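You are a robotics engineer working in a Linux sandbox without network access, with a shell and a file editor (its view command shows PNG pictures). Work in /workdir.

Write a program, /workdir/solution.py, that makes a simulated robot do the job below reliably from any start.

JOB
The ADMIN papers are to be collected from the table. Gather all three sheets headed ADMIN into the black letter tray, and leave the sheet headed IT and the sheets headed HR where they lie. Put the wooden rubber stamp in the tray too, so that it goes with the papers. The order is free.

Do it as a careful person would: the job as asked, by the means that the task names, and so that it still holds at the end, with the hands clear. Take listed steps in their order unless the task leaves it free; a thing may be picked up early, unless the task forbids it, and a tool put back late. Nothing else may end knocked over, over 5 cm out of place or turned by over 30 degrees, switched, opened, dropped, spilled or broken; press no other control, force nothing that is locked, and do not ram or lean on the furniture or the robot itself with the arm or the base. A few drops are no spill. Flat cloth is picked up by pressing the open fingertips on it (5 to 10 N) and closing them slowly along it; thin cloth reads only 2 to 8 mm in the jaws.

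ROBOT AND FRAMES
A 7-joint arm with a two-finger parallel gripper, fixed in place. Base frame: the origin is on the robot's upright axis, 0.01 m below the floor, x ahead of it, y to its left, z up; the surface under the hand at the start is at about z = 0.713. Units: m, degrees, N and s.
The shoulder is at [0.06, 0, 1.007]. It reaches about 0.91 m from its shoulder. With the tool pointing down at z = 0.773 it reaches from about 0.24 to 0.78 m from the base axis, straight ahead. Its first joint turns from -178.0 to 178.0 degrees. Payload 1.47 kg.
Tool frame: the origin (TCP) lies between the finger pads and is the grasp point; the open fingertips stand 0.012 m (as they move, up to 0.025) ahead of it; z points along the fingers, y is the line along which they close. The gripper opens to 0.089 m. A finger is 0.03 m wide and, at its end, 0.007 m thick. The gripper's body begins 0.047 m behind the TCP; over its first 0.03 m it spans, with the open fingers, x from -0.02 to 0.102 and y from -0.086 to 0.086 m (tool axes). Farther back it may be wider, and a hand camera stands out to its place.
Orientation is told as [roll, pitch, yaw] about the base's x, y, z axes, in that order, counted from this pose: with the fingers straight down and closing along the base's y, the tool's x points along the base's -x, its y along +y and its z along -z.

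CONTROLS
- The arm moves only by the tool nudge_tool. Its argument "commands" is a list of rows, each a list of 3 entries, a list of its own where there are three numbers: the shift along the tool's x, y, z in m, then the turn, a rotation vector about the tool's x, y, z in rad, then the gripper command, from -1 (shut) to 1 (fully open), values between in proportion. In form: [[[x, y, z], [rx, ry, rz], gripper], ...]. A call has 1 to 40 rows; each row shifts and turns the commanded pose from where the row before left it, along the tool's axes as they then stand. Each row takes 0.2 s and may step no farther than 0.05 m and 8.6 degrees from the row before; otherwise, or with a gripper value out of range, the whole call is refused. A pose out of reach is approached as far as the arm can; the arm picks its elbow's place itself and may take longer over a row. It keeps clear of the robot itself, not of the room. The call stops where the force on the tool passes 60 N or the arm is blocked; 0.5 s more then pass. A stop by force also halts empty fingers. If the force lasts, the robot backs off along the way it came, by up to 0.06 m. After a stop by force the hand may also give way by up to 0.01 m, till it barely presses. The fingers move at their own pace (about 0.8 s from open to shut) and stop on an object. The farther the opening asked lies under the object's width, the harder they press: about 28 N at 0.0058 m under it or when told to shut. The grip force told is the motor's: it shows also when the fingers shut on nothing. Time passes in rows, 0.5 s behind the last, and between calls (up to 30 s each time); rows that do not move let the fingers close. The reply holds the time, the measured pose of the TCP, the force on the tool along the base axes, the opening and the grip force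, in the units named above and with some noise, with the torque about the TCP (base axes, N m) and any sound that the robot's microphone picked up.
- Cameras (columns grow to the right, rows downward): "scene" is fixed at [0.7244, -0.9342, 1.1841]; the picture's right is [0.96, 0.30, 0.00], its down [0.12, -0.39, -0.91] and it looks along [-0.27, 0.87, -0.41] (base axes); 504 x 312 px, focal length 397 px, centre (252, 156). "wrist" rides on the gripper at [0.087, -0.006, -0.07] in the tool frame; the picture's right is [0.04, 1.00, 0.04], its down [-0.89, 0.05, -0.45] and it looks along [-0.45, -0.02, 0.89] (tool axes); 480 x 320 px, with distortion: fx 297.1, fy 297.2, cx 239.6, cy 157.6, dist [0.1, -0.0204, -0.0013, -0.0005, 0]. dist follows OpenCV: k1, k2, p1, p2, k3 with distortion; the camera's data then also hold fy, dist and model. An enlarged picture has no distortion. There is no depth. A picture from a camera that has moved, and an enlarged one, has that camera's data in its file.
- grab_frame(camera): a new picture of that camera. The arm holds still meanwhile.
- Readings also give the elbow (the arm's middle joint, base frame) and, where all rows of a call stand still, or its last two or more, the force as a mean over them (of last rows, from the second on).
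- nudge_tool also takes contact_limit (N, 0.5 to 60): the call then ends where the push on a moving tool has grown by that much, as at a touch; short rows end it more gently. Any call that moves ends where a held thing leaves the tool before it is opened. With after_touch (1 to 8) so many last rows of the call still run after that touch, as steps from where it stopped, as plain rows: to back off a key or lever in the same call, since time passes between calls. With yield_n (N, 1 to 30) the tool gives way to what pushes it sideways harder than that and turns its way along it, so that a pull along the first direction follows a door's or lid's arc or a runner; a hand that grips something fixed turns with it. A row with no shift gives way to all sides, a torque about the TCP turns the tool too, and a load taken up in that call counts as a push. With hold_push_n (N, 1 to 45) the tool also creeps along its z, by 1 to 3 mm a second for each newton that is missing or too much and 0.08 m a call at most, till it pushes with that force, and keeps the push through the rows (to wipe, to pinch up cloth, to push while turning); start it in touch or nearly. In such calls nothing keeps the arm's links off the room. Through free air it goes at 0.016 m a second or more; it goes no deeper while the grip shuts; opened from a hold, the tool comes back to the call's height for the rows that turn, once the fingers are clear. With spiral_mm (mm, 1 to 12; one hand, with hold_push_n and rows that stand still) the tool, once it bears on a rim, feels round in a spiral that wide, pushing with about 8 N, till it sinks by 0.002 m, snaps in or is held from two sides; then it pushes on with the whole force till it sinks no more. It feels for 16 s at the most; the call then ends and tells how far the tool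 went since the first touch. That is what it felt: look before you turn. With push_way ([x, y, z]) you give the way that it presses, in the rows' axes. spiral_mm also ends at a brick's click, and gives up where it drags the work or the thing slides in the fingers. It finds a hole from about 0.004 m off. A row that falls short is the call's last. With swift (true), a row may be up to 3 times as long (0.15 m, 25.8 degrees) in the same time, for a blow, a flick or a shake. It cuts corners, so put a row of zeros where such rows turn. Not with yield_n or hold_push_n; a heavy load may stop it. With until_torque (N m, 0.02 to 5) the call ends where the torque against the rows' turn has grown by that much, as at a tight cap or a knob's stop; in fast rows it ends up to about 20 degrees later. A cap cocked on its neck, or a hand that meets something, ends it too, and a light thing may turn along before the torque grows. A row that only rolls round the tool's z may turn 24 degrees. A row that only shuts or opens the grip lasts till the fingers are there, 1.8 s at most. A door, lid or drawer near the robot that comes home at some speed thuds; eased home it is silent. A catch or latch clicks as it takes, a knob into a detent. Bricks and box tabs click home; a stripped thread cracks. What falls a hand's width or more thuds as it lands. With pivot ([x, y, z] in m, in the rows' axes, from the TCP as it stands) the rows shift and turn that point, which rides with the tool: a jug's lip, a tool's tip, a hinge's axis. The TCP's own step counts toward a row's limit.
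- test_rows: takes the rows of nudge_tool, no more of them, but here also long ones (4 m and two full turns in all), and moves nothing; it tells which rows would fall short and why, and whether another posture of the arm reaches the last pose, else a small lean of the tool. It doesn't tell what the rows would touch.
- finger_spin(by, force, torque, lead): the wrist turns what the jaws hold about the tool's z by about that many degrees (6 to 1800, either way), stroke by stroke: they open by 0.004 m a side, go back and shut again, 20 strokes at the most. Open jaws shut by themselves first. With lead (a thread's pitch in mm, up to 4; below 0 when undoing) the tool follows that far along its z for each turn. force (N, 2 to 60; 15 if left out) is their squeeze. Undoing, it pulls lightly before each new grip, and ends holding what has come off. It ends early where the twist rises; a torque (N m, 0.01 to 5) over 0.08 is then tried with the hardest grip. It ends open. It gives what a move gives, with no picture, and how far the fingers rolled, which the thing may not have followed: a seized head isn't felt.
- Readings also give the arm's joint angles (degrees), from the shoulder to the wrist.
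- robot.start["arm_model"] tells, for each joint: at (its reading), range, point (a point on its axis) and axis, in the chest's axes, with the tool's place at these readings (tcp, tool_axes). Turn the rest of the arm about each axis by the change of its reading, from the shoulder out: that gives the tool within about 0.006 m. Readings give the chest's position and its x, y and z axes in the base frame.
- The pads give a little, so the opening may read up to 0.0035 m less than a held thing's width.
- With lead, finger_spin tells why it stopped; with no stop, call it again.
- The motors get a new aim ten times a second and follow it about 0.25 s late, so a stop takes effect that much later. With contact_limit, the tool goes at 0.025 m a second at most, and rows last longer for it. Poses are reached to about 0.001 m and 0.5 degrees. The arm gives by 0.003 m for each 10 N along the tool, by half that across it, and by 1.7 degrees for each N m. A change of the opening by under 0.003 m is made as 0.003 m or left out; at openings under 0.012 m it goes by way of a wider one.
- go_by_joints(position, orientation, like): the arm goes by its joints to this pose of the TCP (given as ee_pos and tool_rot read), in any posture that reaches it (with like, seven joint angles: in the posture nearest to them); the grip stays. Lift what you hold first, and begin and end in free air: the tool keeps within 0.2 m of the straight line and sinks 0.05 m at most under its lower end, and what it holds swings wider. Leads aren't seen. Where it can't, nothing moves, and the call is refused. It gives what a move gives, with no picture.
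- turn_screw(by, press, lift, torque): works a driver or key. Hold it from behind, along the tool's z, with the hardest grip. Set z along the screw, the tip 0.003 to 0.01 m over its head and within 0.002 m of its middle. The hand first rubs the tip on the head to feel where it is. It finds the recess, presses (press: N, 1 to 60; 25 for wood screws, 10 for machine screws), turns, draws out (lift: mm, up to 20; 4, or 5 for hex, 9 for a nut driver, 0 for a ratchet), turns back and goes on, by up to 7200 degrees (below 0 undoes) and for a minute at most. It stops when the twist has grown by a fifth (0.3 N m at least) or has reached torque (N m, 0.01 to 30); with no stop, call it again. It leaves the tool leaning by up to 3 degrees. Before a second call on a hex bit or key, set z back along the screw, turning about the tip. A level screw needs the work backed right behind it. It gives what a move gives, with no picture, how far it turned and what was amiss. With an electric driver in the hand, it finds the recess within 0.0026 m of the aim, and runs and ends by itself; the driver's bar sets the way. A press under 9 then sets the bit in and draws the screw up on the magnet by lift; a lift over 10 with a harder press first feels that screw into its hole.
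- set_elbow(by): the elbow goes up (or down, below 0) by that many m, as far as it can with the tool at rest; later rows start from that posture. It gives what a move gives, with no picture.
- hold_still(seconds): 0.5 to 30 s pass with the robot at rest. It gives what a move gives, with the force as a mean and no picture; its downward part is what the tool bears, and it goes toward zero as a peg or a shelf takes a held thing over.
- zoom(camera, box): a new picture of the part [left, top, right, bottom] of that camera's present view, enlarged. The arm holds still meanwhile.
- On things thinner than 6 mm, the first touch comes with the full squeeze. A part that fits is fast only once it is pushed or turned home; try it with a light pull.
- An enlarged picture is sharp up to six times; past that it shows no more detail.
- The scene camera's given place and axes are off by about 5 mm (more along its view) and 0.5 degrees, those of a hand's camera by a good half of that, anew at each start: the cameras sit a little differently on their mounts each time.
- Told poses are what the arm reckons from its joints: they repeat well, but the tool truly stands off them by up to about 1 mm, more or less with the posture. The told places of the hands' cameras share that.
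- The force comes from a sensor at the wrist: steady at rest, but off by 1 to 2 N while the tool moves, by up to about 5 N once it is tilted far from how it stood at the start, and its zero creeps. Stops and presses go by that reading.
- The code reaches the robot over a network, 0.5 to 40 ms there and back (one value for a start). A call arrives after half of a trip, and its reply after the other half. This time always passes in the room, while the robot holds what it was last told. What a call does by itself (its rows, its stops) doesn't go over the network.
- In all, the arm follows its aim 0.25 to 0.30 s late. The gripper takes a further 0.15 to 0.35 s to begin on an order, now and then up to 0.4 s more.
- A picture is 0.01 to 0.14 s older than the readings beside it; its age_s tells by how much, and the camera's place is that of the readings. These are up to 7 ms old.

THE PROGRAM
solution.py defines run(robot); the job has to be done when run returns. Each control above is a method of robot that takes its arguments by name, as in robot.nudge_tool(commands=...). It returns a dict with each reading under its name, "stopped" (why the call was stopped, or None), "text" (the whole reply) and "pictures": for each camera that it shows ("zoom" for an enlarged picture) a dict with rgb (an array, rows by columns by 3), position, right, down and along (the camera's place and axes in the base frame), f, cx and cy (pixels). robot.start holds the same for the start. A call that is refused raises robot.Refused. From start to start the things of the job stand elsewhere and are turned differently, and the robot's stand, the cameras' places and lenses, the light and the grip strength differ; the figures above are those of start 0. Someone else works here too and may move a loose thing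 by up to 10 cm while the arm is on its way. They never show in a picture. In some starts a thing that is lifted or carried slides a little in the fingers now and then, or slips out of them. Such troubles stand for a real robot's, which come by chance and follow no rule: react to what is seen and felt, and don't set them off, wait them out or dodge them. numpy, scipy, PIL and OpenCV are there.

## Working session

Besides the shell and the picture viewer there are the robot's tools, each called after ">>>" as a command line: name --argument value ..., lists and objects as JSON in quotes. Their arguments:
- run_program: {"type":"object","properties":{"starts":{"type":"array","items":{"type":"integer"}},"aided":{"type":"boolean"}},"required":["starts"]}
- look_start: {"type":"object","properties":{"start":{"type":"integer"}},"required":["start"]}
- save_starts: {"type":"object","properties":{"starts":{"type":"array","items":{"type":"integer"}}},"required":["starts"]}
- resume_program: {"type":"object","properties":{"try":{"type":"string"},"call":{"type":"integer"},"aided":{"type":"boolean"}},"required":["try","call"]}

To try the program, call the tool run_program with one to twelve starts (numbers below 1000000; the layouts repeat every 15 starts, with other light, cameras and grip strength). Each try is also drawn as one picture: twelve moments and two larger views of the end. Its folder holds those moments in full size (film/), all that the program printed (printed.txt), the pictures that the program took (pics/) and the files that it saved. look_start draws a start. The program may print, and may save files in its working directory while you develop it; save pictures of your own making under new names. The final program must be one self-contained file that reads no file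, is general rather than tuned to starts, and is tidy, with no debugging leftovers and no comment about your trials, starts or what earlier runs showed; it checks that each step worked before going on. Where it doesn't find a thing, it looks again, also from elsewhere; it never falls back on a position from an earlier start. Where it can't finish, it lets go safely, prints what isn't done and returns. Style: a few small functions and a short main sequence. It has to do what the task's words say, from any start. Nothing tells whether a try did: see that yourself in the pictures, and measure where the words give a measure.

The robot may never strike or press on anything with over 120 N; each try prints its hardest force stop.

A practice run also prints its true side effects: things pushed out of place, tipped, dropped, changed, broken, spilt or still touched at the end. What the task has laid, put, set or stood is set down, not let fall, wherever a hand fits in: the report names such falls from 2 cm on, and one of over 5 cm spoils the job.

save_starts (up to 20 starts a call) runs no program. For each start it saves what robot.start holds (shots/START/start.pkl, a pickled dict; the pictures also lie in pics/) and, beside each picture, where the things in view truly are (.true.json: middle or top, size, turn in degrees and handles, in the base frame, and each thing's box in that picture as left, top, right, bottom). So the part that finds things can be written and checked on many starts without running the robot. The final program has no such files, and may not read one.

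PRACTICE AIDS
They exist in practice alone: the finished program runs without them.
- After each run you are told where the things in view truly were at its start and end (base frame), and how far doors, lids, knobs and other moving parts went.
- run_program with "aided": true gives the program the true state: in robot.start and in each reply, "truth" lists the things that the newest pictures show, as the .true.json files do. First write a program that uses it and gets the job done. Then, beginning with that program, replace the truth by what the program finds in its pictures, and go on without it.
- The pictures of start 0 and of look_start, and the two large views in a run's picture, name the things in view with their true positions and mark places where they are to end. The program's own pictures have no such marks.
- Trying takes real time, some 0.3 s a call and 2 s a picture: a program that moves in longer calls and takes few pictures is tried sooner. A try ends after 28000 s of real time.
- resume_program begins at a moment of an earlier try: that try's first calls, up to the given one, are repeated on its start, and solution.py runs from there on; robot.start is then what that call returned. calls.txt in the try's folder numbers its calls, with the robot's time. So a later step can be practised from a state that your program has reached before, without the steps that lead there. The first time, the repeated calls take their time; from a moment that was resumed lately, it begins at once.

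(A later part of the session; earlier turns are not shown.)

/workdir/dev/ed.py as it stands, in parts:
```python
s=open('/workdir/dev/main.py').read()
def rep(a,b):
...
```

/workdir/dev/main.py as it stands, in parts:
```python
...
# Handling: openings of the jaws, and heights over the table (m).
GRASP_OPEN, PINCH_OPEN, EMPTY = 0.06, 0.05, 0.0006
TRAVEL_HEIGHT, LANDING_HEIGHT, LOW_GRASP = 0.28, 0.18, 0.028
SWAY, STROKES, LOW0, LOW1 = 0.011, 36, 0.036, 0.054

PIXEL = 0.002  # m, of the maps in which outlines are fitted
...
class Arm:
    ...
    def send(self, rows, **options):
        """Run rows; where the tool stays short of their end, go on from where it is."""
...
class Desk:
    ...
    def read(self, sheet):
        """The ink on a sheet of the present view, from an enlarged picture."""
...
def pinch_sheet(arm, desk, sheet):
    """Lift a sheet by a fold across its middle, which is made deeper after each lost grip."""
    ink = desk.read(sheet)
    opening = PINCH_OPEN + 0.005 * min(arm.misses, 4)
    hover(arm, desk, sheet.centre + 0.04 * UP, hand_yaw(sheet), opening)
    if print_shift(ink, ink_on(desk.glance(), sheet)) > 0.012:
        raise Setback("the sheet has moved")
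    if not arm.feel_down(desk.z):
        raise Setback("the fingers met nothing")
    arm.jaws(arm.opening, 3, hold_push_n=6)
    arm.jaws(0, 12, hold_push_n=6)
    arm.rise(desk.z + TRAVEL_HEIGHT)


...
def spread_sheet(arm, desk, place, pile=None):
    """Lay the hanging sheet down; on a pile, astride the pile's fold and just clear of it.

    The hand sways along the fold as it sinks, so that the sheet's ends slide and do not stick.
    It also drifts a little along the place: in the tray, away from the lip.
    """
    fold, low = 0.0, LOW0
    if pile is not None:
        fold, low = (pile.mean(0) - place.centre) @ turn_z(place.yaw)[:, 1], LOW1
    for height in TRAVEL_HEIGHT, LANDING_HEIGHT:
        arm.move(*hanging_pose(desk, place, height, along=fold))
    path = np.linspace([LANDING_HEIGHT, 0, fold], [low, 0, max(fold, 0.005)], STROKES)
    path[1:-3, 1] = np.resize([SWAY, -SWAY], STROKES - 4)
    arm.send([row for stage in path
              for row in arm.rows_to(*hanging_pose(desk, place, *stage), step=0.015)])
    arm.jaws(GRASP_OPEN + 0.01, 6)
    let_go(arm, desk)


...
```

>>> run_program --starts '[9000,9001,9002,9003,9004,9006,9008,9009,9010]' --aided true

```text
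start 9000: the program ran to its end; ended at 134 s after 56 calls; force stops 0; side effects: none; picture: runs/048_start9000/film.png
truly, at the start (base frame, m): document middle [0.459, 0.059, 0.713], its own corners [[0.419, -0.106, 0.713], [0.602, -0.033, 0.713], [0.498, 0.225, 0.715], [0.316, 0.152, 0.714]], 100% lying open; tray top [0.516, -0.28, 0.716], turned 90.0 degrees; document middle [0.544, 0.078, 0.714], its own corners [[0.505, -0.087, 0.714], [0.687, -0.013, 0.713], [0.582, 0.244, 0.714], [0.4, 0.17, 0.714]], 100% lying open; document middle [0.627, 0.098, 0.713], its own corners [[0.577, -0.065, 0.713], [0.763, -0.004, 0.718], [0.677, 0.26, 0.715], [0.49, 0.199, 0.713]], 100% lying open; rubber stamp middle [0.317, -0.114, 0.749], turned 107.0 degrees; letter tray middle [0.516, -0.28, 0.744], turned 90.0 degrees
truly, at the end (base frame, m): document middle [0.512, -0.278, 0.723], its own corners [[0.376, -0.187, 0.717], [0.389, -0.384, 0.72], [0.649, -0.368, 0.724], [0.635, -0.172, 0.718]], 98% lying open; tray top [0.516, -0.28, 0.716], turned 90.0 degrees; document middle [0.512, -0.277, 0.72], its own corners [[0.368, -0.195, 0.717], [0.392, -0.39, 0.717], [0.656, -0.358, 0.717], [0.63, -0.163, 0.717]], 100% lying open; document middle [0.51, -0.279, 0.726], its own corners [[0.382, -0.178, 0.717], [0.381, -0.375, 0.723], [0.641, -0.378, 0.726], [0.639, -0.182, 0.718]], 99% lying open; rubber stamp middle [0.317, -0.114, 0.749], turned 107.0 degrees; letter tray middle [0.516, -0.28, 0.744], turned 90.0 degrees; punch lever middle [0.582, -0.576, 0.774], turned to -0.0 degrees (shut 0.0, open 30.0); punch pins middle [0.559, -0.597, 0.752], slid to -0.0 (shut 0.0, open 0.008); hole punch middle [0.576, -0.582, 0.735], turned -48.0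 degrees
truly, parts that move: punch lever turns from 0 (shut) to 30 (open) degrees: -0 at the start, -0 to -0 on the way, -0 at the end; punch pins slides from 0 (shut) to 8 (open) mm: -0 at the start, -0 to -0 on the way, -0 at the end; clear key slides from 0 (shut) to 2 (open) mm: -0 at the start, -0 to -0 on the way, -0 at the end; black clip jaw turns from 0 (shut) to 30 (open) degrees: -0 at the start, -0 to -0 on the way, -0 at the end; one key slides from 0 (shut) to 2 (open) mm: -0 at the start, -0 to -0 on the way, -0 at the end; four key slides from 0 (shut) to 2 (open) mm: -0 at the start, -0 to -0 on the way, -0 at the end

start 9001: the program ran to its end; ended at 134 s after 55 calls; force stops 0; side effects: none; picture: runs/048_start9001/film.png
truly, at the start (base frame, m): document middle [0.447, -0.022, 0.772], its own corners [[0.401, -0.203, 0.772], [0.602, -0.125, 0.772], [0.492, 0.159, 0.775], [0.291, 0.081, 0.773]], 100% lying open; tray top [0.56, -0.484, 0.776], turned -173.0 degrees; document middle [0.54, -0.002, 0.773], its own corners [[0.495, -0.183, 0.773], [0.696, -0.105, 0.772], [0.585, 0.179, 0.773], [0.384, 0.101, 0.773]], 100% lying open; document middle [0.631, 0.018, 0.772], its own corners [[0.574, -0.16, 0.772], [0.78, -0.094, 0.778], [0.688, 0.196, 0.775], [0.483, 0.131, 0.772]], 100% lying open; rubber stamp middle [0.352, -0.31, 0.812], turned 94.0 degrees
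truly, at the end (base frame, m): document middle [0.549, -0.504, 0.78], its own corners [[0.46, -0.663, 0.777], [0.674, -0.636, 0.781], [0.637, -0.345, 0.781], [0.424, -0.375, 0.778]], 100% lying open; tray top [0.56, -0.484, 0.776], turned -173.0 degrees; document middle [0.554, -0.502, 0.777], its own corners [[0.471, -0.665, 0.776], [0.684, -0.631, 0.776], [0.635, -0.338, 0.776], [0.423, -0.375, 0.776]], 100% lying open; document middle [0.553, -0.49, 0.785], its own corners [[0.461, -0.642, 0.777], [0.675, -0.619, 0.782], [0.643, -0.336, 0.783], [0.43, -0.363, 0.778]], 98% lying open; rubber stamp middle [0.352, -0.31, 0.812], turned 94.0 degrees; letter tray middle [0.56, -0.484, 0.807], turned -173.0 degrees; punch lever middle [0.552, -0.769, 0.839], turned to -0.0 degrees (shut 0.0, open 30.0); punch pins middle [0.518, -0.765, 0.815], slid to -0.0 (shut 0.0, open 0.008); clear key middle [0.68, -0.716, 0.788], slid to -0.0 (shut 0.0, open 0.002); one key middle [0.707, -0.717, 0.788], slid to -0.0 (shut 0.0, open 0.002); zero key middle [0.679, -0.744, 0.788], slid to -0.0 (shut 0.0, open 0.002); hole punch middle [0.542, -0.768, 0.796], turned -96.0 degrees; two key middle [0.705, -0.745, 0.788], slid to -0.0 (shut 0.0, open 0.002); black clip jaw middle [0.858, -0.465, 0.785], turned to -0.0 degrees (shut 0.0, open 30.0); equals key middle [0.677, -0.771, 0.788], slid to -0.0 (shut 0.0, open 0.002); five key middle [0.732, -0.747, 0.788], slid to -0.0 (shut 0.0, open 0.002)
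truly, parts that move: punch lever turns from 0 (shut) to 30 (open) degrees: -0 at the start, -0 to -0 on the way, -0 at the end; clear key slides from 0 (shut) to 2 (open) mm: -0 at the start, -0 to -0 on the way, -0 at the end; one key slides from 0 (shut) to 2 (open) mm: -0 at the start, -0 to -0 on the way, -0 at the end; four key slides from 0 (shut) to 2 (open) mm: -0 at the start, -0 to -0 on the way, -0 at the end; black clip jaw turns from 0 (shut) to 30 (open) degrees: -0 at the start, -0 to -0 on the way, -0 at the end; seven key slides from 0 (shut) to 2 (open) mm: -0 at the start, -0 to -0 on the way, -0 at the end; eight key slides from 0 (shut) to 2 (open) mm: -0 at the start, -0 to -0 on the way, -0 at the end; silver clip jaw turns from 0 (shut) to 30 (open) degrees: -0 at the start, -0 to -0 on the way, -0 at the end

start 9002: the program ran to its end; ended at 139 s after 56 calls; force stops 0; side effects: none; picture: runs/048_start9002/film.png
truly, at the start (base frame, m): document middle [0.489, 0.005, 0.796], its own corners [[0.436, -0.18, 0.796], [0.645, -0.107, 0.796], [0.543, 0.189, 0.798], [0.334, 0.117, 0.797]], 100% lying open; tray top [0.607, -0.41, 0.8], turned -94.0 degrees; document middle [0.586, 0.022, 0.797], its own corners [[0.533, -0.163, 0.797], [0.742, -0.09, 0.796], [0.639, 0.206, 0.797], [0.43, 0.133, 0.797]], 100% lying open; document middle [0.681, 0.039, 0.796], its own corners [[0.615, -0.141, 0.796], [0.829, -0.083, 0.802], [0.746, 0.219, 0.799], [0.533, 0.161, 0.796]], 100% lying open; rubber stamp middle [0.311, -0.528, 0.837], turned -175.0 degrees; letter tray middle [0.607, -0.41, 0.828], turned -94.0 degrees
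truly, at the end (base frame, m): document middle [0.614, -0.411, 0.804], its own corners [[0.469, -0.293, 0.8], [0.46, -0.514, 0.804], [0.759, -0.528, 0.806], [0.769, -0.307, 0.802]], 100% lying open; tray top [0.607, -0.41, 0.8], turned -94.0 degrees; document middle [0.617, -0.417, 0.809], its own corners [[0.477, -0.296, 0.8], [0.466, -0.517, 0.807], [0.753, -0.538, 0.807], [0.77, -0.317, 0.802]], 95% lying open; rubber stamp middle [0.311, -0.528, 0.837], turned -175.0 degrees; letter tray middle [0.607, -0.41, 0.828], turned -94.0 degrees; punch pins middle [0.528, -0.734, 0.84], slid to -0.0 (shut 0.0, open 0.009); punch lever middle [0.552, -0.761, 0.865], turned to -0.0 degrees (shut 0.0, open 30.0); marker cap middle [0.932, -0.365, 0.803], turned 5.0 degrees; marker middle [0.928, -0.315, 0.803], turned 5.0 degrees; silver clip jaw middle [0.924, -0.552, 0.809], turned to -0.0 degrees (shut 0.0, open 30.0)
truly, parts that move: punch pins slides from 0 (shut) to 9 (open) mm: -0 at the start, -0 to -0 on the way, -0 at the end; punch lever turns from 0 (shut) to 30 (open) degrees: -0 at the start, -0 to -0 on the way, -0 at the end; clear key slides from 0 (shut) to 2 (open) mm: -0 at the start, -0 to -0 on the way, -0 at the end; black clip jaw turns from 0 (shut) to 30 (open) degrees: -0 at the start, -0 to -0 on the way, -0 at the end; one key slides from 0 (shut) to 2 (open) mm: -0 at the start, -0 to -0 on the way, -0 at the end; zero key slides from 0 (shut) to 2 (open) mm: -0 at the start, -0 to -0 on the way, -0 at the end; silver clip jaw turns from 0 (shut) to 30 (open) degrees: -0 at the start, -0 to -0 on the way, -0 at the end

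start 9003: the program ran to its end; ended at 129 s after 55 calls; force stops 0; side effects: none; picture: runs/048_start9003/film.png
truly, at the start (base frame, m): document middle [0.436, 0.039, 0.704], its own corners [[0.409, -0.128, 0.704], [0.584, -0.042, 0.704], [0.463, 0.206, 0.706], [0.288, 0.121, 0.704]], 100% lying open; tray top [0.674, -0.284, 0.707], turned -175.0 degrees; document middle [0.519, 0.064, 0.705], its own corners [[0.492, -0.103, 0.705], [0.667, -0.016, 0.704], [0.545, 0.231, 0.704], [0.37, 0.144, 0.705]], 100% lying open; document middle [0.6, 0.089, 0.704], its own corners [[0.562, -0.075, 0.703], [0.742, -0.001, 0.709], [0.638, 0.254, 0.706], [0.457, 0.18, 0.704]], 100% lying open; rubber stamp middle [0.416, -0.34, 0.74], turned -128.0 degrees; lid middle [0.332, -0.505, 0.905], turned -109.0 degrees; water bottle middle [0.332, -0.505, 0.805], turned -109.0 degrees
truly, at the end (base frame, m): document middle [0.677, -0.288, 0.712], its own corners [[0.592, -0.428, 0.708], [0.786, -0.409, 0.711], [0.761, -0.148, 0.714], [0.567, -0.168, 0.709]], 98% lying open; tray top [0.674, -0.284, 0.707], turned -175.0 degrees; document middle [0.675, -0.287, 0.71], its own corners [[0.592, -0.429, 0.708], [0.786, -0.408, 0.708], [0.756, -0.143, 0.708], [0.562, -0.168, 0.708]], 100% lying open; document middle [0.675, -0.288, 0.717], its own corners [[0.589, -0.425, 0.708], [0.783, -0.405, 0.713], [0.763, -0.154, 0.714], [0.569, -0.167, 0.709]], 100% lying open; rubber stamp middle [0.416, -0.34, 0.74], turned -128.0 degrees; letter tray middle [0.674, -0.284, 0.736], turned -175.0 degrees; marker cap middle [0.864, -0.237, 0.71], turned 12.0 degrees; marker middle [0.855, -0.193, 0.71], turned 12.0 degrees; black clip jaw middle [0.908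, -0.311, 0.715], turned to -0.0 degrees (shut 0.0, open 30.0); clear key middle [0.713, -0.531, 0.718], slid to -0.0 (shut 0.0, open 0.002); one key middle [0.737, -0.527, 0.718], slid to -0.0 (shut 0.0, open 0.002); four key middle [0.761, -0.522, 0.718], slid to -0.0 (shut 0.0, open 0.002); seven key middle [0.784, -0.518, 0.718], slid to -0.0 (shut 0.0, open 0.002); punch lever middle [0.592, -0.583, 0.764], turned to -0.0 degrees (shut 0.0, open 30.0); zero key middle [0.718, -0.556, 0.718], slid to -0.0 (shut 0.0, open 0.002); two key middle [0.741, -0.551, 0.718], slid to -0.0 (shut 0.0, open 0.002)
truly, parts that move: black clip jaw turns from 0 (shut) to 30 (open) degrees: -0 at the start, -0 to -0 on the way, -0 at the end; one key slides from 0 (shut) to 2 (open) mm: -0 at the start, -0 to -0 on the way, -0 at the end; four key slides from 0 (shut) to 2 (open) mm: -0 at the start, -0 to -0 on the way, -0 at the end; seven key slides from 0 (shut) to 2 (open) mm: -0 at the start, -0 to -0 on the way, -0 at the end; ink pad lid turns from 0 (shut) to 180 (open) degrees: -0 at the start, -0 to -0 on the way, -0 at the end; clear key slides from 0 (shut) to 2 (open) mm: -0 at the start, -0 to -0 on the way, -0 at the end; punch lever turns from 0 (shut) to 30 (open) degrees: -0 at the start, -0 to -0 on the way, -0 at the end; zero key slides from 0 (shut) to 2 (open) mm: -0 at the start, -0 to -0 on the way, -0 at the end

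start 9004: the program ran to its end; ended at 130 s after 56 calls; force stops 0; side effects: none; picture: runs/048_start9004/film.png
truly, at the start (base frame, m): document middle [0.479, 0.008, 0.779], its own corners [[0.45, -0.181, 0.778], [0.647, -0.082, 0.779], [0.507, 0.196, 0.781], [0.31, 0.098, 0.779]], 100% lying open; tray top [0.721, -0.322, 0.782], turned -85.0 degrees; document middle [0.572, 0.037, 0.779], its own corners [[0.544, -0.152, 0.78], [0.741, -0.052, 0.779], [0.6, 0.226, 0.779], [0.403, 0.126, 0.779]], 100% lying open; document middle [0.663, 0.067, 0.779], its own corners [[0.623, -0.12, 0.778], [0.825, -0.033, 0.784], [0.704, 0.253, 0.781], [0.501, 0.167, 0.779]], 100% lying open; rubber stamp middle [0.471, -0.414, 0.819], turned 141.0 degrees
truly, at the end (base frame, m): document middle [0.722, -0.314, 0.79], its own corners [[0.561, -0.226, 0.783], [0.591, -0.444, 0.785], [0.886, -0.402, 0.792], [0.852, -0.185, 0.784]], 99% lying open; tray top [0.721, -0.322, 0.782], turned -85.0 degrees; document middle [0.723, -0.321, 0.786], its own corners [[0.559, -0.232, 0.783], [0.59, -0.45, 0.783], [0.888, -0.409, 0.788], [0.856, -0.191, 0.783]], 100% lying open; document middle [0.727, -0.321, 0.796], its own corners [[0.573, -0.224, 0.783], [0.593, -0.443, 0.788], [0.882, -0.419, 0.796], [0.862, -0.201, 0.784]], 96% lying open; rubber stamp middle [0.471, -0.414, 0.819], turned 141.0 degrees; letter tray middle [0.721, -0.322, 0.812], turned -85.0 degrees; black clip jaw middle [0.966, -0.379, 0.792], turned to -0.0 degrees (shut 0.0, open 30.0); marker cap middle [0.964, -0.298, 0.785], turned 12.0 degrees; marker middle [0.954, -0.249, 0.786], turned 13.0 degrees; letter clip middle [0.968, -0.386, 0.786], turned -164.0 degrees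; marker cap middle [0.996, -0.301, 0.785], turned 8.0 degrees; marker middle [0.989, -0.251, 0.786], turned 9.0 degrees; lid middle [0.325, -0.403, 1.005], turned -2.0 degrees; marker cap middle [1.022, -0.287, 0.786], turned 1.0 degrees; silver clip jaw middle [0.969, -0.505, 0.792], turned to -0.0 degrees (shut 0.0, open 30.0); clear key middle [0.834, -0.616, 0.795], slid to -0.0 (shut 0.0, open 0.002)
truly, parts that move: black clip jaw turns from 0 (shut) to 30 (open) degrees: -0 at the start, -0 to -0 on the way, -0 at the end; clear key slides from 0 (shut) to 2 (open) mm: -0 at the start, -0 to -0 on the way, -0 at the end; silver clip jaw turns from 0 (shut) to 30 (open) degrees: -0 at the start, -0 to -0 on the way, -0 at the end

start 9006: the program ran to its end; ended at 135 s after 56 calls; force stops 0; side effects: none; picture: runs/048_start9006/film.png
truly, at the start (base frame, m): document middle [0.504, 0.129, 0.772], its own corners [[0.47, -0.056, 0.771], [0.667, 0.035, 0.772], [0.539, 0.314, 0.774], [0.341, 0.223, 0.772]], 100% lying open; tray top [0.711, -0.268, 0.775], turned -5.0 degrees; document middle [0.597, 0.155, 0.772], its own corners [[0.564, -0.03, 0.773], [0.76, 0.062, 0.772], [0.631, 0.34, 0.772], [0.434, 0.248, 0.772]], 100% lying open; document middle [0.688, 0.181, 0.772], its own corners [[0.642, -0.001, 0.771], [0.844, 0.077, 0.777], [0.734, 0.364, 0.774], [0.531, 0.286, 0.771]], 100% lying open; rubber stamp middle [0.328, -0.255, 0.811], turned -6.0 degrees
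truly, at the end (base frame, m): document middle [0.708, -0.259, 0.78], its own corners [[0.585, -0.394, 0.776], [0.801, -0.416, 0.778], [0.831, -0.124, 0.782], [0.616, -0.101, 0.777]], 100% lying open; tray top [0.711, -0.268, 0.775], turned -5.0 degrees; document middle [0.708, -0.255, 0.777], its own corners [[0.588, -0.395, 0.775], [0.805, -0.412, 0.775], [0.827, -0.115, 0.775], [0.61, -0.1, 0.775]], 100% lying open; document middle [0.712, -0.259, 0.785], its own corners [[0.591, -0.393, 0.776], [0.807, -0.41, 0.782], [0.837, -0.13, 0.783], [0.621, -0.104, 0.777]], 98% lying open; rubber stamp middle [0.328, -0.255, 0.811], turned -6.0 degrees; letter tray middle [0.711, -0.268, 0.804], turned -5.0 degrees; marker cap middle [0.974, -0.188, 0.778], turned 10.0 degrees; lid middle [0.338, -0.415, 0.993], turned -26.0 degrees; marker middle [0.965, -0.139, 0.779], turned 11.0 degrees; one key middle [0.786, -0.545, 0.787], slid to -0.0 (shut 0.0, open 0.002); clear key middle [0.76, -0.552, 0.787], slid to -0.0 (shut 0.0, open 0.002); four key middle [0.812, -0.538, 0.787], slid to -0.0 (shut 0.0, open 0.002); punch lever middle [0.657, -0.598, 0.839], turned to -0.0 degrees (shut 0.0, open 30.0); seven key middle [0.838, -0.532, 0.787], slid to -0.0 (shut 0.0, open 0.002); marker cap middle [1.004, -0.192, 0.778], turned 7.0 degrees; black clip jaw middle [1.021, -0.268, 0.784], turned to -0.0 degrees (shut 0.0, open 30.0)
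truly, parts that move: punch lever turns from 0 (shut) to 30 (open) degrees: -0 at the start, -0 to -0 on the way, -0 at the end; black clip jaw turns from 0 (shut) to 30 (open) degrees: -0 at the start, -0 to -0 on the way, -0 at the end; one key slides from 0 (shut) to 2 (open) mm: -0 at the start, -0 to -0 on the way, -0 at the end; clear key slides from 0 (shut) to 2 (open) mm: -0 at the start, -0 to -0 on the way, -0 at the end; four key slides from 0 (shut) to 2 (open) mm: -0 at the start, -0 to -0 on the way, -0 at the end; seven key slides from 0 (shut) to 2 (open) mm: -0 at the start, -0 to -0 on the way, -0 at the end

start 9008: the program ran to its end; ended at 141 s after 56 calls; force stops 0; side effects: none; picture: runs/048_start9008/film.png
truly, at the start (base frame, m): document middle [0.463, 0.016, 0.73], its own corners [[0.433, -0.158, 0.73], [0.617, -0.07, 0.731], [0.492, 0.19, 0.732], [0.308, 0.102, 0.731]], 100% lying open; tray top [0.692, -0.299, 0.734], turned -173.0 degrees; document middle [0.549, 0.042, 0.731], its own corners [[0.52, -0.133, 0.732], [0.703, -0.044, 0.731], [0.578, 0.216, 0.731], [0.395, 0.127, 0.731]], 100% lying open; document middle [0.634, 0.067, 0.73], its own corners [[0.593, -0.104, 0.73], [0.782, -0.028, 0.736], [0.674, 0.239, 0.733], [0.485, 0.163, 0.73]], 100% lying open; rubber stamp middle [0.408, -0.289, 0.768], turned -131.0 degrees
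truly, at the end (base frame, m): document middle [0.687, -0.308, 0.738], its own corners [[0.601, -0.457, 0.734], [0.803, -0.434, 0.737], [0.773, -0.16, 0.74], [0.571, -0.183, 0.736]], 99% lying open; tray top [0.692, -0.299, 0.734], turned -173.0 degrees; document middle [0.69, -0.307, 0.735], its own corners [[0.611, -0.459, 0.734], [0.812, -0.429, 0.734], [0.768, -0.152, 0.734], [0.567, -0.187, 0.734]], 100% lying open; document middle [0.693, -0.307, 0.743], its own corners [[0.609, -0.455, 0.735], [0.811, -0.425, 0.74], [0.78, -0.163, 0.741], [0.578, -0.183, 0.736]], 99% lying open; rubber stamp middle [0.408, -0.289, 0.768], turned -131.0 degrees; letter tray middle [0.692, -0.299, 0.762], turned -173.0 degrees; black clip jaw middle [0.904, -0.362, 0.742], turned to -0.0 degrees (shut 0.0, open 30.0); marker cap middle [0.906, -0.275, 0.737], turned 11.0 degrees; marker middle [0.897, -0.229, 0.737], turned 12.0 degrees; letter clip middle [0.91, -0.365, 0.738], turned -116.0 degrees; marker cap middle [0.935, -0.278, 0.737], turned 7.0 degrees; marker middle [0.93, -0.232, 0.737], turned 8.0 degrees; marker cap middle [0.958, -0.266, 0.737], turned 0.0 degrees; clear key middle [0.789, -0.575, 0.745], slid to -0.0 (shut 0.0, open 0.002); marker middle [0.959, -0.22, 0.737], turned 1.0 degrees; lid middle [0.317, -0.462, 0.934], turned -144.0 degrees
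truly, parts that move: black clip jaw turns from 0 (shut) to 30 (open) degrees: -0 at the start, -0 to -0 on the way, -0 at the end; clear key slides from 0 (shut) to 2 (open) mm: -0 at the start, -0 to -0 on the way, -0 at the end; one key slides from 0 (shut) to 2 (open) mm: -0 at the start, -0 to -0 on the way, -0 at the end; silver clip jaw turns from 0 (shut) to 30 (open) degrees: -0 at the start, -0 to -0 on the way, -0 at the end

start 9009: the program ran to its end; ended at 134 s after 56 calls; force stops 0; side effects: none; picture: runs/048_start9009/film.png
truly, at the start (base frame, m): document middle [0.334, 0.375, 0.774], its own corners [[0.427, 0.213, 0.774], [0.518, 0.409, 0.775], [0.241, 0.537, 0.777], [0.151, 0.341, 0.775]], 100% lying open; tray top [0.681, 0.112, 0.778], turned 53.0 degrees; document middle [0.387, 0.454, 0.775], its own corners [[0.481, 0.293, 0.776], [0.571, 0.489, 0.775], [0.294, 0.616, 0.775], [0.204, 0.42, 0.775]], 100% lying open; document middle [0.439, 0.532, 0.774], its own corners [[0.522, 0.365, 0.774], [0.624, 0.554, 0.78], [0.356, 0.7, 0.777], [0.254, 0.51, 0.774]], 100% lying open; rubber stamp middle [0.507, -0.104, 0.814], turned 139.0 degrees; letter tray middle [0.681, 0.112, 0.807], turned 53.0 degrees
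truly, at the end (base frame, m): document middle [0.708, 0.109, 0.807], its own corners [[0.763, -0.06, 0.801], [0.883, 0.11, 0.843], [0.658, 0.279, 0.784], [0.532, 0.105, 0.778]], 95% lying open; tray top [0.681, 0.112, 0.778], turned 53.0 degrees; document middle [0.727, 0.086, 0.797], its own corners [[0.733, -0.046, 0.778], [0.882, 0.057, 0.85], [0.693, 0.257, 0.781], [0.549, 0.096, 0.779]], 87% lying open; document middle [0.688, 0.099, 0.82], its own corners [[0.748, -0.052, 0.803], [0.839, 0.135, 0.844], [0.678, 0.247, 0.787], [0.531, 0.089, 0.779]], 79% lying open; rubber stamp middle [0.507, -0.104, 0.814], turned 139.0 degrees; letter tray middle [0.681, 0.112, 0.807], turned 53.0 degrees; punch lever middle [0.895, -0.057, 0.841], turned to -0.0 degrees (shut 0.0, open 30.0); punch pins middle [0.881, -0.088, 0.817], slid to -0.0 (shut 0.0, open 0.008); hole punch middle [0.891, -0.065, 0.798], turned -24.0 degrees; lid middle [0.789, -0.268, 0.977], turned -132.0 degrees; glue stick middle [0.881, -0.17, 0.824], turned 123.0 degrees; four key middle [1.003, 0.056, 0.79], slid to -0.0 (shut 0.0, open 0.002); seven key middle [1.014, 0.08, 0.79], slid to -0.0 (shut 0.0, open 0.002)
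truly, parts that move: punch lever turns from 0 (shut) to 30 (open) degrees: -0 at the start, -0 to -0 on the way, -0 at the end; punch pins slides from 0 (shut) to 8 (open) mm: -0 at the start, -0 to -0 on the way, -0 at the end; clear key slides from 0 (shut) to 2 (open) mm: -0 at the start, -0 to -0 on the way, -0 at the end; one key slides from 0 (shut) to 2 (open) mm: -0 at the start, -0 to -0 on the way, -0 at the end; four key slides from 0 (shut) to 2 (open) mm: -0 at the start, -0 to -0 on the way, -0 at the end; seven key slides from 0 (shut) to 2 (open) mm: -0 at the start, -0 to -0 on the way, -0 at the end; zero key slides from 0 (shut) to 2 (open) mm: -0 at the start, -0 to -0 on the way, -0 at the end; two key slides from 0 (shut) to 2 (open) mm: -0 at the start, -0 to -0 on the way, -0 at the end

start 9010: the program ran to its end; ended at 136 s after 55 calls; force stops 0; side effects: none; picture: runs/048_start9010/film.png
truly, at the start (base frame, m): document middle [0.367, -0.297, 0.813], its own corners [[0.208, -0.411, 0.813], [0.422, -0.485, 0.813], [0.526, -0.183, 0.815], [0.312, -0.109, 0.813]], 100% lying open; tray top [0.205, -0.737, 0.817], turned 131.0 degrees; document middle [0.456, -0.344, 0.814], its own corners [[0.297, -0.459, 0.814], [0.511, -0.531, 0.813], [0.614, -0.229, 0.813], [0.4, -0.156, 0.813]], 100% lying open; document middle [0.542, -0.389, 0.813], its own corners [[0.377, -0.493, 0.813], [0.585, -0.58, 0.819], [0.708, -0.286, 0.816], [0.5, -0.198, 0.813]], 100% lying open; rubber stamp middle [0.08, -0.508, 0.854], turned 69.0 degrees
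truly, at the end (base frame, m): document middle [0.185, -0.721, 0.822], its own corners [[-0.005, -0.736, 0.818], [0.142, -0.906, 0.819], [0.375, -0.705, 0.821], [0.226, -0.536, 0.82]], 100% lying open; tray top [0.205, -0.737, 0.817], turned 131.0 degrees; document middle [0.189, -0.72, 0.819], its own corners [[-0.002, -0.733, 0.817], [0.142, -0.907, 0.817], [0.382, -0.705, 0.817], [0.234, -0.534, 0.817]], 100% lying open; document middle [0.204, -0.746, 0.827], its own corners [[0.016, -0.758, 0.818], [0.165, -0.928, 0.824], [0.391, -0.739, 0.825], [0.248, -0.564, 0.818]], 99% lying open; rubber stamp middle [0.08, -0.508, 0.854], turned 69.0 degrees; letter tray middle [0.205, -0.737, 0.85], turned 131.0 degrees; punch lever middle [-0.061, -0.938, 0.883], turned to -0.0 degrees (shut 0.0, open 30.0); clear key middle [0.116, -1.013, 0.829], slid to -0.0 (shut 0.0, open 0.002); punch pins middle [-0.069, -0.903, 0.857], slid to -0.0 (shut 0.0, open 0.009); black clip jaw middle [0.418, -0.931, 0.826], turned to -0.0 degrees (shut 0.0, open 30.0); one key middle [0.138, -1.03, 0.829], slid to -0.0 (shut 0.0, open 0.002); letter clip middle [0.418, -0.938, 0.821], turned 180.0 degrees; four key middle [0.16, -1.047, 0.829], slid to -0.0 (shut 0.0, open 0.002); zero key middle [0.098, -1.036, 0.829], slid to -0.0 (shut 0.0, open 0.002); two key middle [0.12, -1.053, 0.829], slid to -0.0 (shut 0.0, open 0.002); marker cap middle [0.491, -0.871, 0.82], turned -33.0 degrees
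truly, parts that move: punch lever turns from 0 (shut) to 30 (open) degrees: -0 at the start, -0 to -0 on the way, -0 at the end; black clip jaw turns from 0 (shut) to 30 (open) degrees: -0 at the start, -0 to -0 on the way, -0 at the end; clear key slides from 0 (shut) to 2 (open) mm: -0 at the start, -0 to -0 on the way, -0 at the end; one key slides from 0 (shut) to 2 (open) mm: -0 at the start, -0 to -0 on the way, -0 at the end; four key slides from 0 (shut) to 2 (open) mm: -0 at the start, -0 to -0 on the way, -0 at the end; zero key slides from 0 (shut) to 2 (open) mm: -0 at the start, -0 to -0 on the way, -0 at the end; two key slides from 0 (shut) to 2 (open) mm: -0 at the start, -0 to -0 on the way, -0 at the end; seven key slides from 0 (shut) to 2 (open) mm: -0 at the start, -0 to -0 on the way, -0 at the end
```

```bash
cd /workdir && for d in runs/048_*; do echo $d; cut -c20- $d/out.txt; done
```

```text
runs/048_start9000
 1 L278 in 17 17 legs  80 104 zmin  63 o 1.7 ( +2  +4  -1° top30  99%)
 0 L278 in 18 17 legs 104 106 zmin  63 o 1.7 ( -0  +3  -0° top35  99%)
 2 L278 in 17 17 legs  82 104 zmin  64 o 1.7 ( +2  +5  -1° top37  99%)
 END ( +4  +5  +7° top25 100%) ( +2  +4  +3° top34  98%) ( +2  +5  -1° top37  99%)
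runs/048_start9001
 1 L305 in 18 20 legs  42  30 zmin 153 o 1.4 ( +0  +6  +0° top23 100%)
 0 L304 in 37 19 legs 119 100 zmin -78 o 1.4 ( +6  +8  +1° top37 100%)
 2 L305 in 19 19 legs  22  42 zmin 152 o 1.4 ( +8  +5  -1° top41  98%)
 END ( +9 +17  +2° top18 100%) (+14 +19  +0° top32 100%) ( +8  +5  -1° top41  98%)
runs/048_start9002
 1 L313 in 19 19 legs  84  93 zmin 112 o 1.6 ( +5  +9  +1° top47  96%)
 0 L313 in 19 20 legs 114 118 zmin  68 o 1.6 ( +0  +9  -0° top37  98%)
 2 L313 in 20 19 legs  40  87 zmin 115 o 1.6 ( +5 +10  -0° top41  95%)
 END ( -1  +7  +2° top26 100%) ( -1  +7  +1° top27 100%) ( +5 +10  -0° top41  95%)
runs/048_start9003
 1 L275 in 17 17 legs  50  56 zmin 126 o 1.7 ( +1  +5  -2° top26 100%)
 0 L275 in 17 17 legs 121  98 zmin -12 o 1.7 ( +5  +4  +0° top36  97%)
 2 L276 in 16 17 legs  17  53 zmin 130 o 1.7 ( -2  +4  -1° top44 100%)
 END ( +0  +3  +2° top18 100%) ( -2  +4  +0° top32  98%) ( -2  +4  -1° top44 100%)
runs/048_start9004
 1 L312 in 19 20 legs  88  52 zmin 118 o 1.6 ( +2  +4  -2° top31 100%)
 0 L311 in 23 19 legs 129 125 zmin -60 o 1.6 ( -6  +5  -2° top47  97%)
 2 L311 in 19 19 legs  94 116 zmin  70 o 1.6 ( +0  +6  -0° top50  96%)
 END ( -1  +2  +3° top23 100%) ( -8  +2  +3° top44  99%) ( +0  +6  -0° top50  96%)
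runs/048_start9006
 1 L307 in 18 20 legs  20  78 zmin 121 o 1.6 ( +5  +7  -1° top37  99%)
 0 L307 in 32 19 legs 120 101 zmin -77 o 1.6 ( -5  +8  +0° top37  99%)
 2 L307 in 19 19 legs  18  64 zmin 134 o 1.6 ( +2  +9  -1° top49  98%)
 END ( -5 +12  +1° top18 100%) ( -4  +9  -1° top35 100%) ( +2  +9  -1° top49  98%)
runs/048_start9008
 1 L288 in 18 18 legs  16  45 zmin 139 o 1.4 ( -0  +6  +0° top22 100%)
 0 L288 in 33 19 legs 112  92 zmin -70 o 1.4 ( +0  +8  -1° top36  99%)
 2 L288 in 18 18 legs  38  28 zmin 143 o 1.4 ( -2  +8  -0° top45  99%)
 END ( +3  +7  +2° top17 100%) ( +6  +9  -1° top32  99%) ( -2  +8  -0° top45  99%)
runs/048_start9009
 1 L305 in 19 18 legs  18  40 zmin 152 o 1.7 ( -1 -25 -12° top101  68%)
 0 L305 in 51 19 legs 102 114 zmin -88 o 1.7 ( -0 -30  -6° top98  93%)
 2 L305 in 20 19 legs  18  32 zmin 154 o 1.7 ( +5 -19  +3° top98  79%)
 END ( +3 -39  -6° top72  87%) (+14 -24  +1° top70  95%) ( +5 -19  +3° top98  79%)
runs/048_start9010
 1 L320 in 20 21 legs  26  50 zmin 157 o 1.6 ( +0  +6  -2° top29 100%)
 0 L319 in 37 21 legs 123 102 zmin -85 o 1.6 ( +6  +5  -1° top42 100%)
 2 L319 in 20 19 legs  18  62 zmin 147 o 1.6 ( -8  +7  -1° top49  99%)
 END (+24  +1  -1° top17 100%) (+26  +5  -0° top34 100%) ( -8  +7  -1° top49  99%)
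```

```bash
cd /workdir && ls runs/048_start9009/pics | head -20; grep -n "TRUE tray" runs/048_start9009/log.txt | head -2; grep -E "^\[ *[0-9]+\] #" runs/048_start9009/log.txt | sed -n 6,22p | cut -c1-190; grep "TRUE doc" runs/048_start9009/log.txt | sed -n 1,12p | cut -c1-150
```

```text
000_scene.json
000_scene.png
000_wrist.json
000_wrist.png
002_scene.json
002_scene.png
010_scene.json
010_scene.png
014_scene.json
014_scene.png
025_scene.json
025_scene.png
026_scene.json
026_scene.png
034_scene.json
034_scene.png
038_scene.json
038_scene.png
049_scene.json
049_scene.png
4:[    1]         TRUE tray [0.681, 0.112, 0.778] yaw 53.0 tilt None [0.243, 0.334]
[   18] #6 _run/_pinch/jaws n=3 t=9.9 p=[0.3881, 0.4555, 0.7992] r=[-0.1, 0.2, -114.5] F=[-0.88, -0.71, 4.78] o=0.0408 J=[54, 30, 0, 106, 0, 44, -12]  
[   37] #7 _run/_pinch/jaws n=12 t=14.7 p=[0.3875, 0.4561, 0.7998] r=[0.3, 0.1, -114.7] F=[-1.02, 0.24, 6.1] o=0.0017 J=[55, 29, 0, 106, 0, 44, -11]  
[   37] #8 _run grab_frame {'camera': 'scene'} shot 2
[   47] #9 _run/rise/move n=11 t=17.5 p=[0.387, 0.4539, 1.0493] r=[0.2, 0.0, -114.7] F=[0.0, 0.1, 0.0] o=0.0017 J=[53, 16, 2, 83, -1, 81, -11]  
[   58] #10 _run/move n=17 t=21.5 p=[0.6805, 0.1119, 1.0546] r=[-0.1, 0.1, -127.1] F=[-0.1, 0.1, -0.1] o=0.0017 J=[16, 36, -12, 52, 7, 92, -46]  
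[   58] #11 _run grab_frame {'camera': 'scene'} shot 3
[   61] #12 _run/spread_sheet/move n=1 t=22.3 p=[0.6804, 0.1118, 1.0547] r=[-0.1, 0.1, -127.1] F=[-0.32, 0.01, -0.04] o=0.0017 J=[16, 36, -12, 52, 7, 92, -46]  
[   65] #13 _run/spread_sheet/move n=4 t=23.6 p=[0.6808, 0.1123, 0.9555] r=[0.0, 0.2, -127.1] F=[0.2, 0.1, 0.3] o=0.0017 J=[18, 34, -11, 73, 6, 74, -46]  
[   95] #14 _run/spread_sheet n=40 t=32.2 p=[0.6709, 0.1054, 0.8877] r=[-0.1, 0.1, -127.1] F=[0.0, -0.1, 0.4] o=0.0017 J=[18, 34, -11, 84, 7, 63, -47]  
[  117] #15 _run/spread_sheet n=27 t=38.2 p=[0.6769, 0.1162, 0.8386] r=[0.1, 0.3, -127.1] F=[-0.6, -0.5, 3.2] o=0.0017 J=[19, 38, -12, 85, 9, 57, -47]  
[  128] #16 _run/spread_sheet/jaws n=6 t=41.4 p=[0.6754, 0.1159, 0.8366] r=[0.0, 0.0, -127.0] F=[-0.05, -0.11, 0.89] o=0.0696 J=[20, 38, -12, 85, 9, 57, -47]  
[  134] #17 _run/spread_sheet/let_go/rise/move n=10 t=43.9 p=[0.6756, 0.1162, 1.0806] r=[-0.1, -0.1, -127.0] F=[-0.3, 0.2, -0.2] o=0.0696 J=[16, 38, -11, 44, 7, 98, -45]  
[  135] #18 _run/spread_sheet/let_go/jaws n=1 t=45.3 p=[0.6755, 0.116, 1.0814] r=[0.0, 0.0, -127.0] F=[-0.24, -0.07, 0.08] o=0.0883 J=[16, 38, -11, 44, 7, 98, -45]  
[  136] #19 _run grab_frame {'camera': 'scene'} shot 4
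[  136] #20 _run grab_frame {'camera': 'scene'} shot 5
[  138] #21 _run/_pinch/hover/swing n=0 t=47.3 p=[0.334, 0.3746, 1.084] r=[0.2, 0.1, -115.0] F=[-0.1, 0.0, 0.2] o=0.0883 J=[47, -3, 6, 101, 0, 82, -11]  
[  140] #22 _run/_pinch/hover/move n=9 t=49.7 p=[0.3342, 0.3744, 0.8176] r=[0.1, -0.3, -114.8] F=[-0.2, -0.1, 0.3] o=0.0408 J=[52, 12, 2, 129, -1, 39, -11]  
[    1]         TRUE doc [0.3342 0.375  0.7752] top 0.777 yaw 65.2 w 0.216 l 0.305 open 1.0
[    1]         TRUE doc [0.3875 0.4545 0.7752] top 0.777 yaw 65.4 w 0.216 l 0.305 open 1.0
[    1]         TRUE doc [0.439  0.5323 0.7762] top 0.78 yaw 61.5 w 0.215 l 0.305 open 1.0
[   37]         TRUE doc [0.3345 0.3755 0.7765] top 0.779 yaw 65.4 w 0.216 l 0.305 open 1.0
[   37]         TRUE doc [0.3873 0.4552 0.7752] top 0.793 yaw 65.3 w 0.215 l 0.267 open 0.92
[   37]         TRUE doc [0.4392 0.533  0.7762] top 0.78 yaw 61.5 w 0.215 l 0.304 open 1.0
[   37]         TRUE doc [0.619  0.8037 0.7765] top 0.78 yaw 27.8 w 0.215 l 0.305 open 1.0
[   58]         TRUE doc [0.3345 0.3747 0.7775] top 0.781 yaw 65.3 w 0.215 l 0.305 open 1.0
[   58]         TRUE doc [0.6717 0.1175 0.899 ] top 1.048 yaw 52.3 w 0.214 l 0.059 open 0.19
[   58]         TRUE doc [0.439  0.5325 0.7762] top 0.78 yaw 61.6 w 0.216 l 0.305 open 1.0
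[  136]         TRUE doc [0.7    0.096  0.7922] top 0.879 yaw 40.7 w 0.207 l 0.206 open 0.68
[  165]         TRUE doc [0.3172 0.375  0.8168] top 0.892 yaw 62.2 w 0.205 l 0.244 open 0.78
```

View /workdir/runs/048_start9009/film.png

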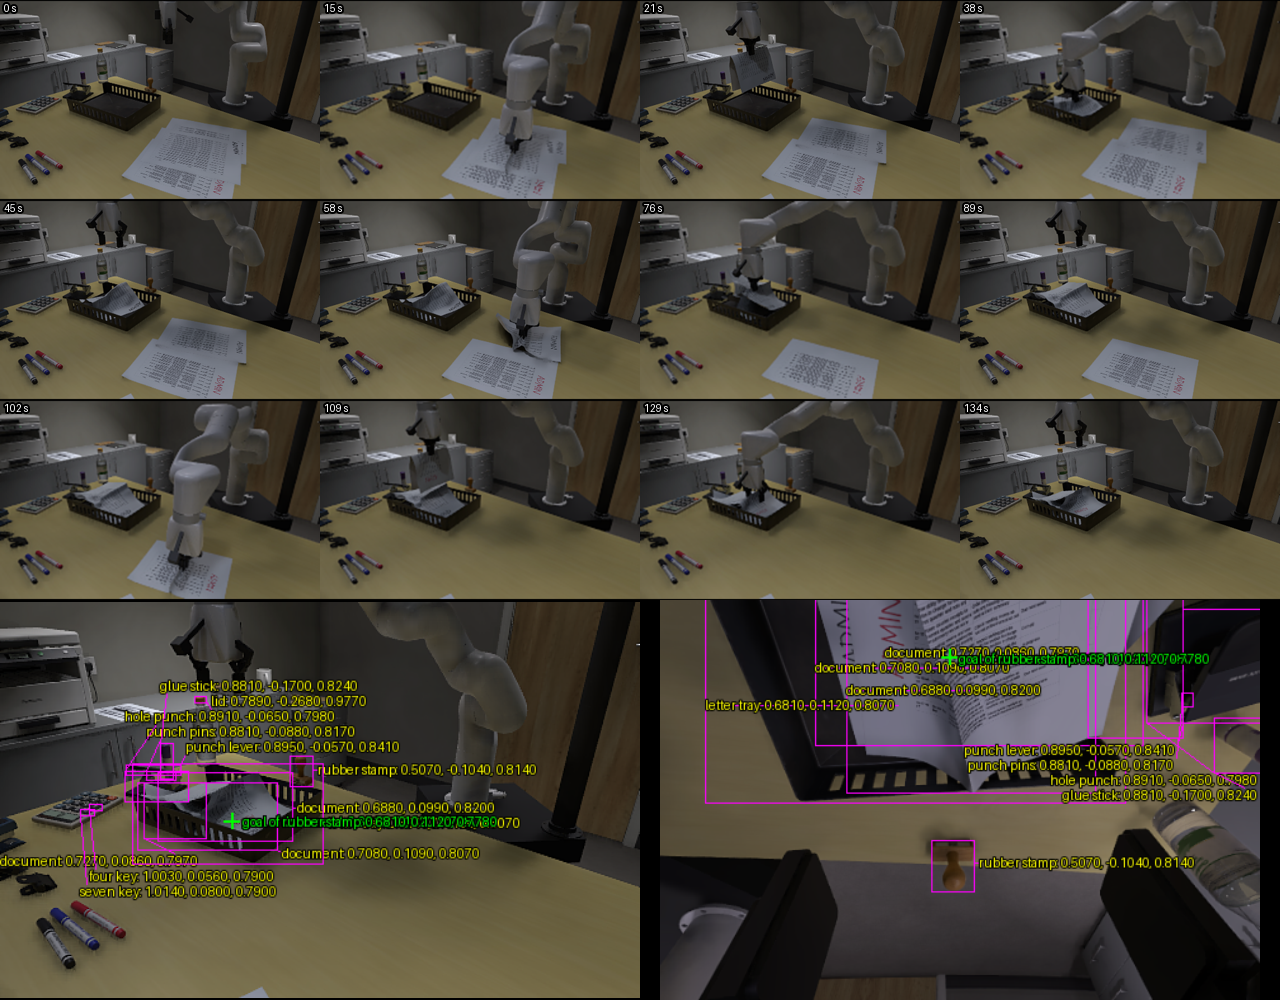

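```bash
cd /workdir && python - <<'EOF'
s=open('dev/main.py').read()
s=s.replace("""GRASP_OPEN, PINCH_OPEN, EMPTY = 0.06, 0.05, 0.0006
TRAVEL_HEIGHT, LANDING_HEIGHT, LOW_GRASP = 0.28, 0.18, 0.028
SWAY, STROKES, LOW0, LOW1 = 0.011, 36, 0.036, 0.054
""","""GRASP_OPEN, EMPTY = 0.06, 0.0006
TRAVEL_HEIGHT, LANDING_HEIGHT, LOW_GRASP = 0.28, 0.18, 0.028
""")
s=s.replace("opening = PINCH_OPEN + 0.005 * min(arm.misses, 4)","opening = sheet.length * (0.19 + 0.01 * min(arm.misses, 4))")
s=s.replace("0.0, LOW0","0.0, 0.045").replace("[:, 1], LOW1","[:, 1], 0.06")
s=s.replace("""    path = np.linspace([LANDING_HEIGHT, 0, fold], [low, 0, max(fold, 0.005)], STROKES)
    path[1:-3, 1] = np.resize([SWAY, -SWAY], STROKES - 4)
    arm.send([row for stage in path
""","""    sways = [0.011, -0.011] * 14 + [0] * 6
    heights = np.linspace(LANDING_HEIGHT, low, len(sways))
    drifts = np.linspace(fold, max(fold, 0.005), len(sways))
    arm.send([row for stage in zip(heights, sways, drifts)
""")
open('dev/main.py','w').write(s)
EOF
diff dev/main_022.py dev/main.py; cp dev/main.py solution.py; cp dev/main.py dev/main_049.py; python -c "import solution"
```

```text
30,31c30,31
< GRASP_OPEN, PINCH_OPEN, EMPTY = 0.06, 0.05, 0.0006
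< TRAVEL_HEIGHT, LOW_GRASP = 0.28, 0.028
---
> GRASP_OPEN, EMPTY = 0.06, 0.0006
> TRAVEL_HEIGHT, LANDING_HEIGHT, LOW_GRASP = 0.28, 0.18, 0.028
694c694
<     opening = PINCH_OPEN + 0.005 * min(arm.misses, 4)
---
>     opening = sheet.length * (0.19 + 0.01 * min(arm.misses, 4))
705,709c705,709
< def hang_over(arm, desk, spot, yaw, height):
<     """Bring the hand to a height, with the lowest part of its sheet over a spot."""
<     hang = np.clip(height - 0.04, TIP_LENGTH, 0.13)
<     arm.move(*reaching_pose(at_height(spot, desk.z + height - hang), yaw, hang * UP),
<              step=0.03 if height > 0.16 else 0.015)
---
> def hanging_pose(desk, place, height, across=0.0, along=0.0):
>     """The hand at a height, with the lowest part of its sheet over a point of a place."""
>     hang = np.clip(height - 0.06, TIP_LENGTH, 0.13)
>     return reaching_pose(at_height(place.point(across, along), desk.z + height - hang),
>                          hand_yaw(place), hang * UP)
715c715,716
<     The sheet moves a little along the place as it spreads: in the tray, away from the lip.
---
>     The hand sways along the fold as it sinks, so that the sheet's ends slide and do not stick.
>     It also drifts a little along the place: in the tray, away from the lip.
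717c718
<     along, low = 0.0, 0.036
---
>     fold, low = 0.0, 0.045
719,722c720,727
<         along, low = (pile.mean(0) - place.centre) @ turn_z(place.yaw)[:, 1] - 0.008, 0.054
<     first, last = place.point(0, [along, max(along, 0.005)])
<     for spot, height in (first, TRAVEL_HEIGHT), (first, 0.17), (first, 0.12), (last, low):
<         hang_over(arm, desk, spot, hand_yaw(place), height)
---
>         fold, low = (pile.mean(0) - place.centre) @ turn_z(place.yaw)[:, 1], 0.06
>     for height in TRAVEL_HEIGHT, LANDING_HEIGHT:
>         arm.move(*hanging_pose(desk, place, height, along=fold))
>     sways = [0.011, -0.011] * 14 + [0] * 6
>     heights = np.linspace(LANDING_HEIGHT, low, len(sways))
>     drifts = np.linspace(fold, max(fold, 0.005), len(sways))
>     arm.send([row for stage in zip(heights, sways, drifts)
>               for row in arm.rows_to(*hanging_pose(desk, place, *stage), step=0.015)])
743c748
<     hang_over(arm, desk, tray.centre, hand_yaw(tray), TRAVEL_HEIGHT)
---
>     arm.move(*hanging_pose(desk, tray, TRAVEL_HEIGHT))
```

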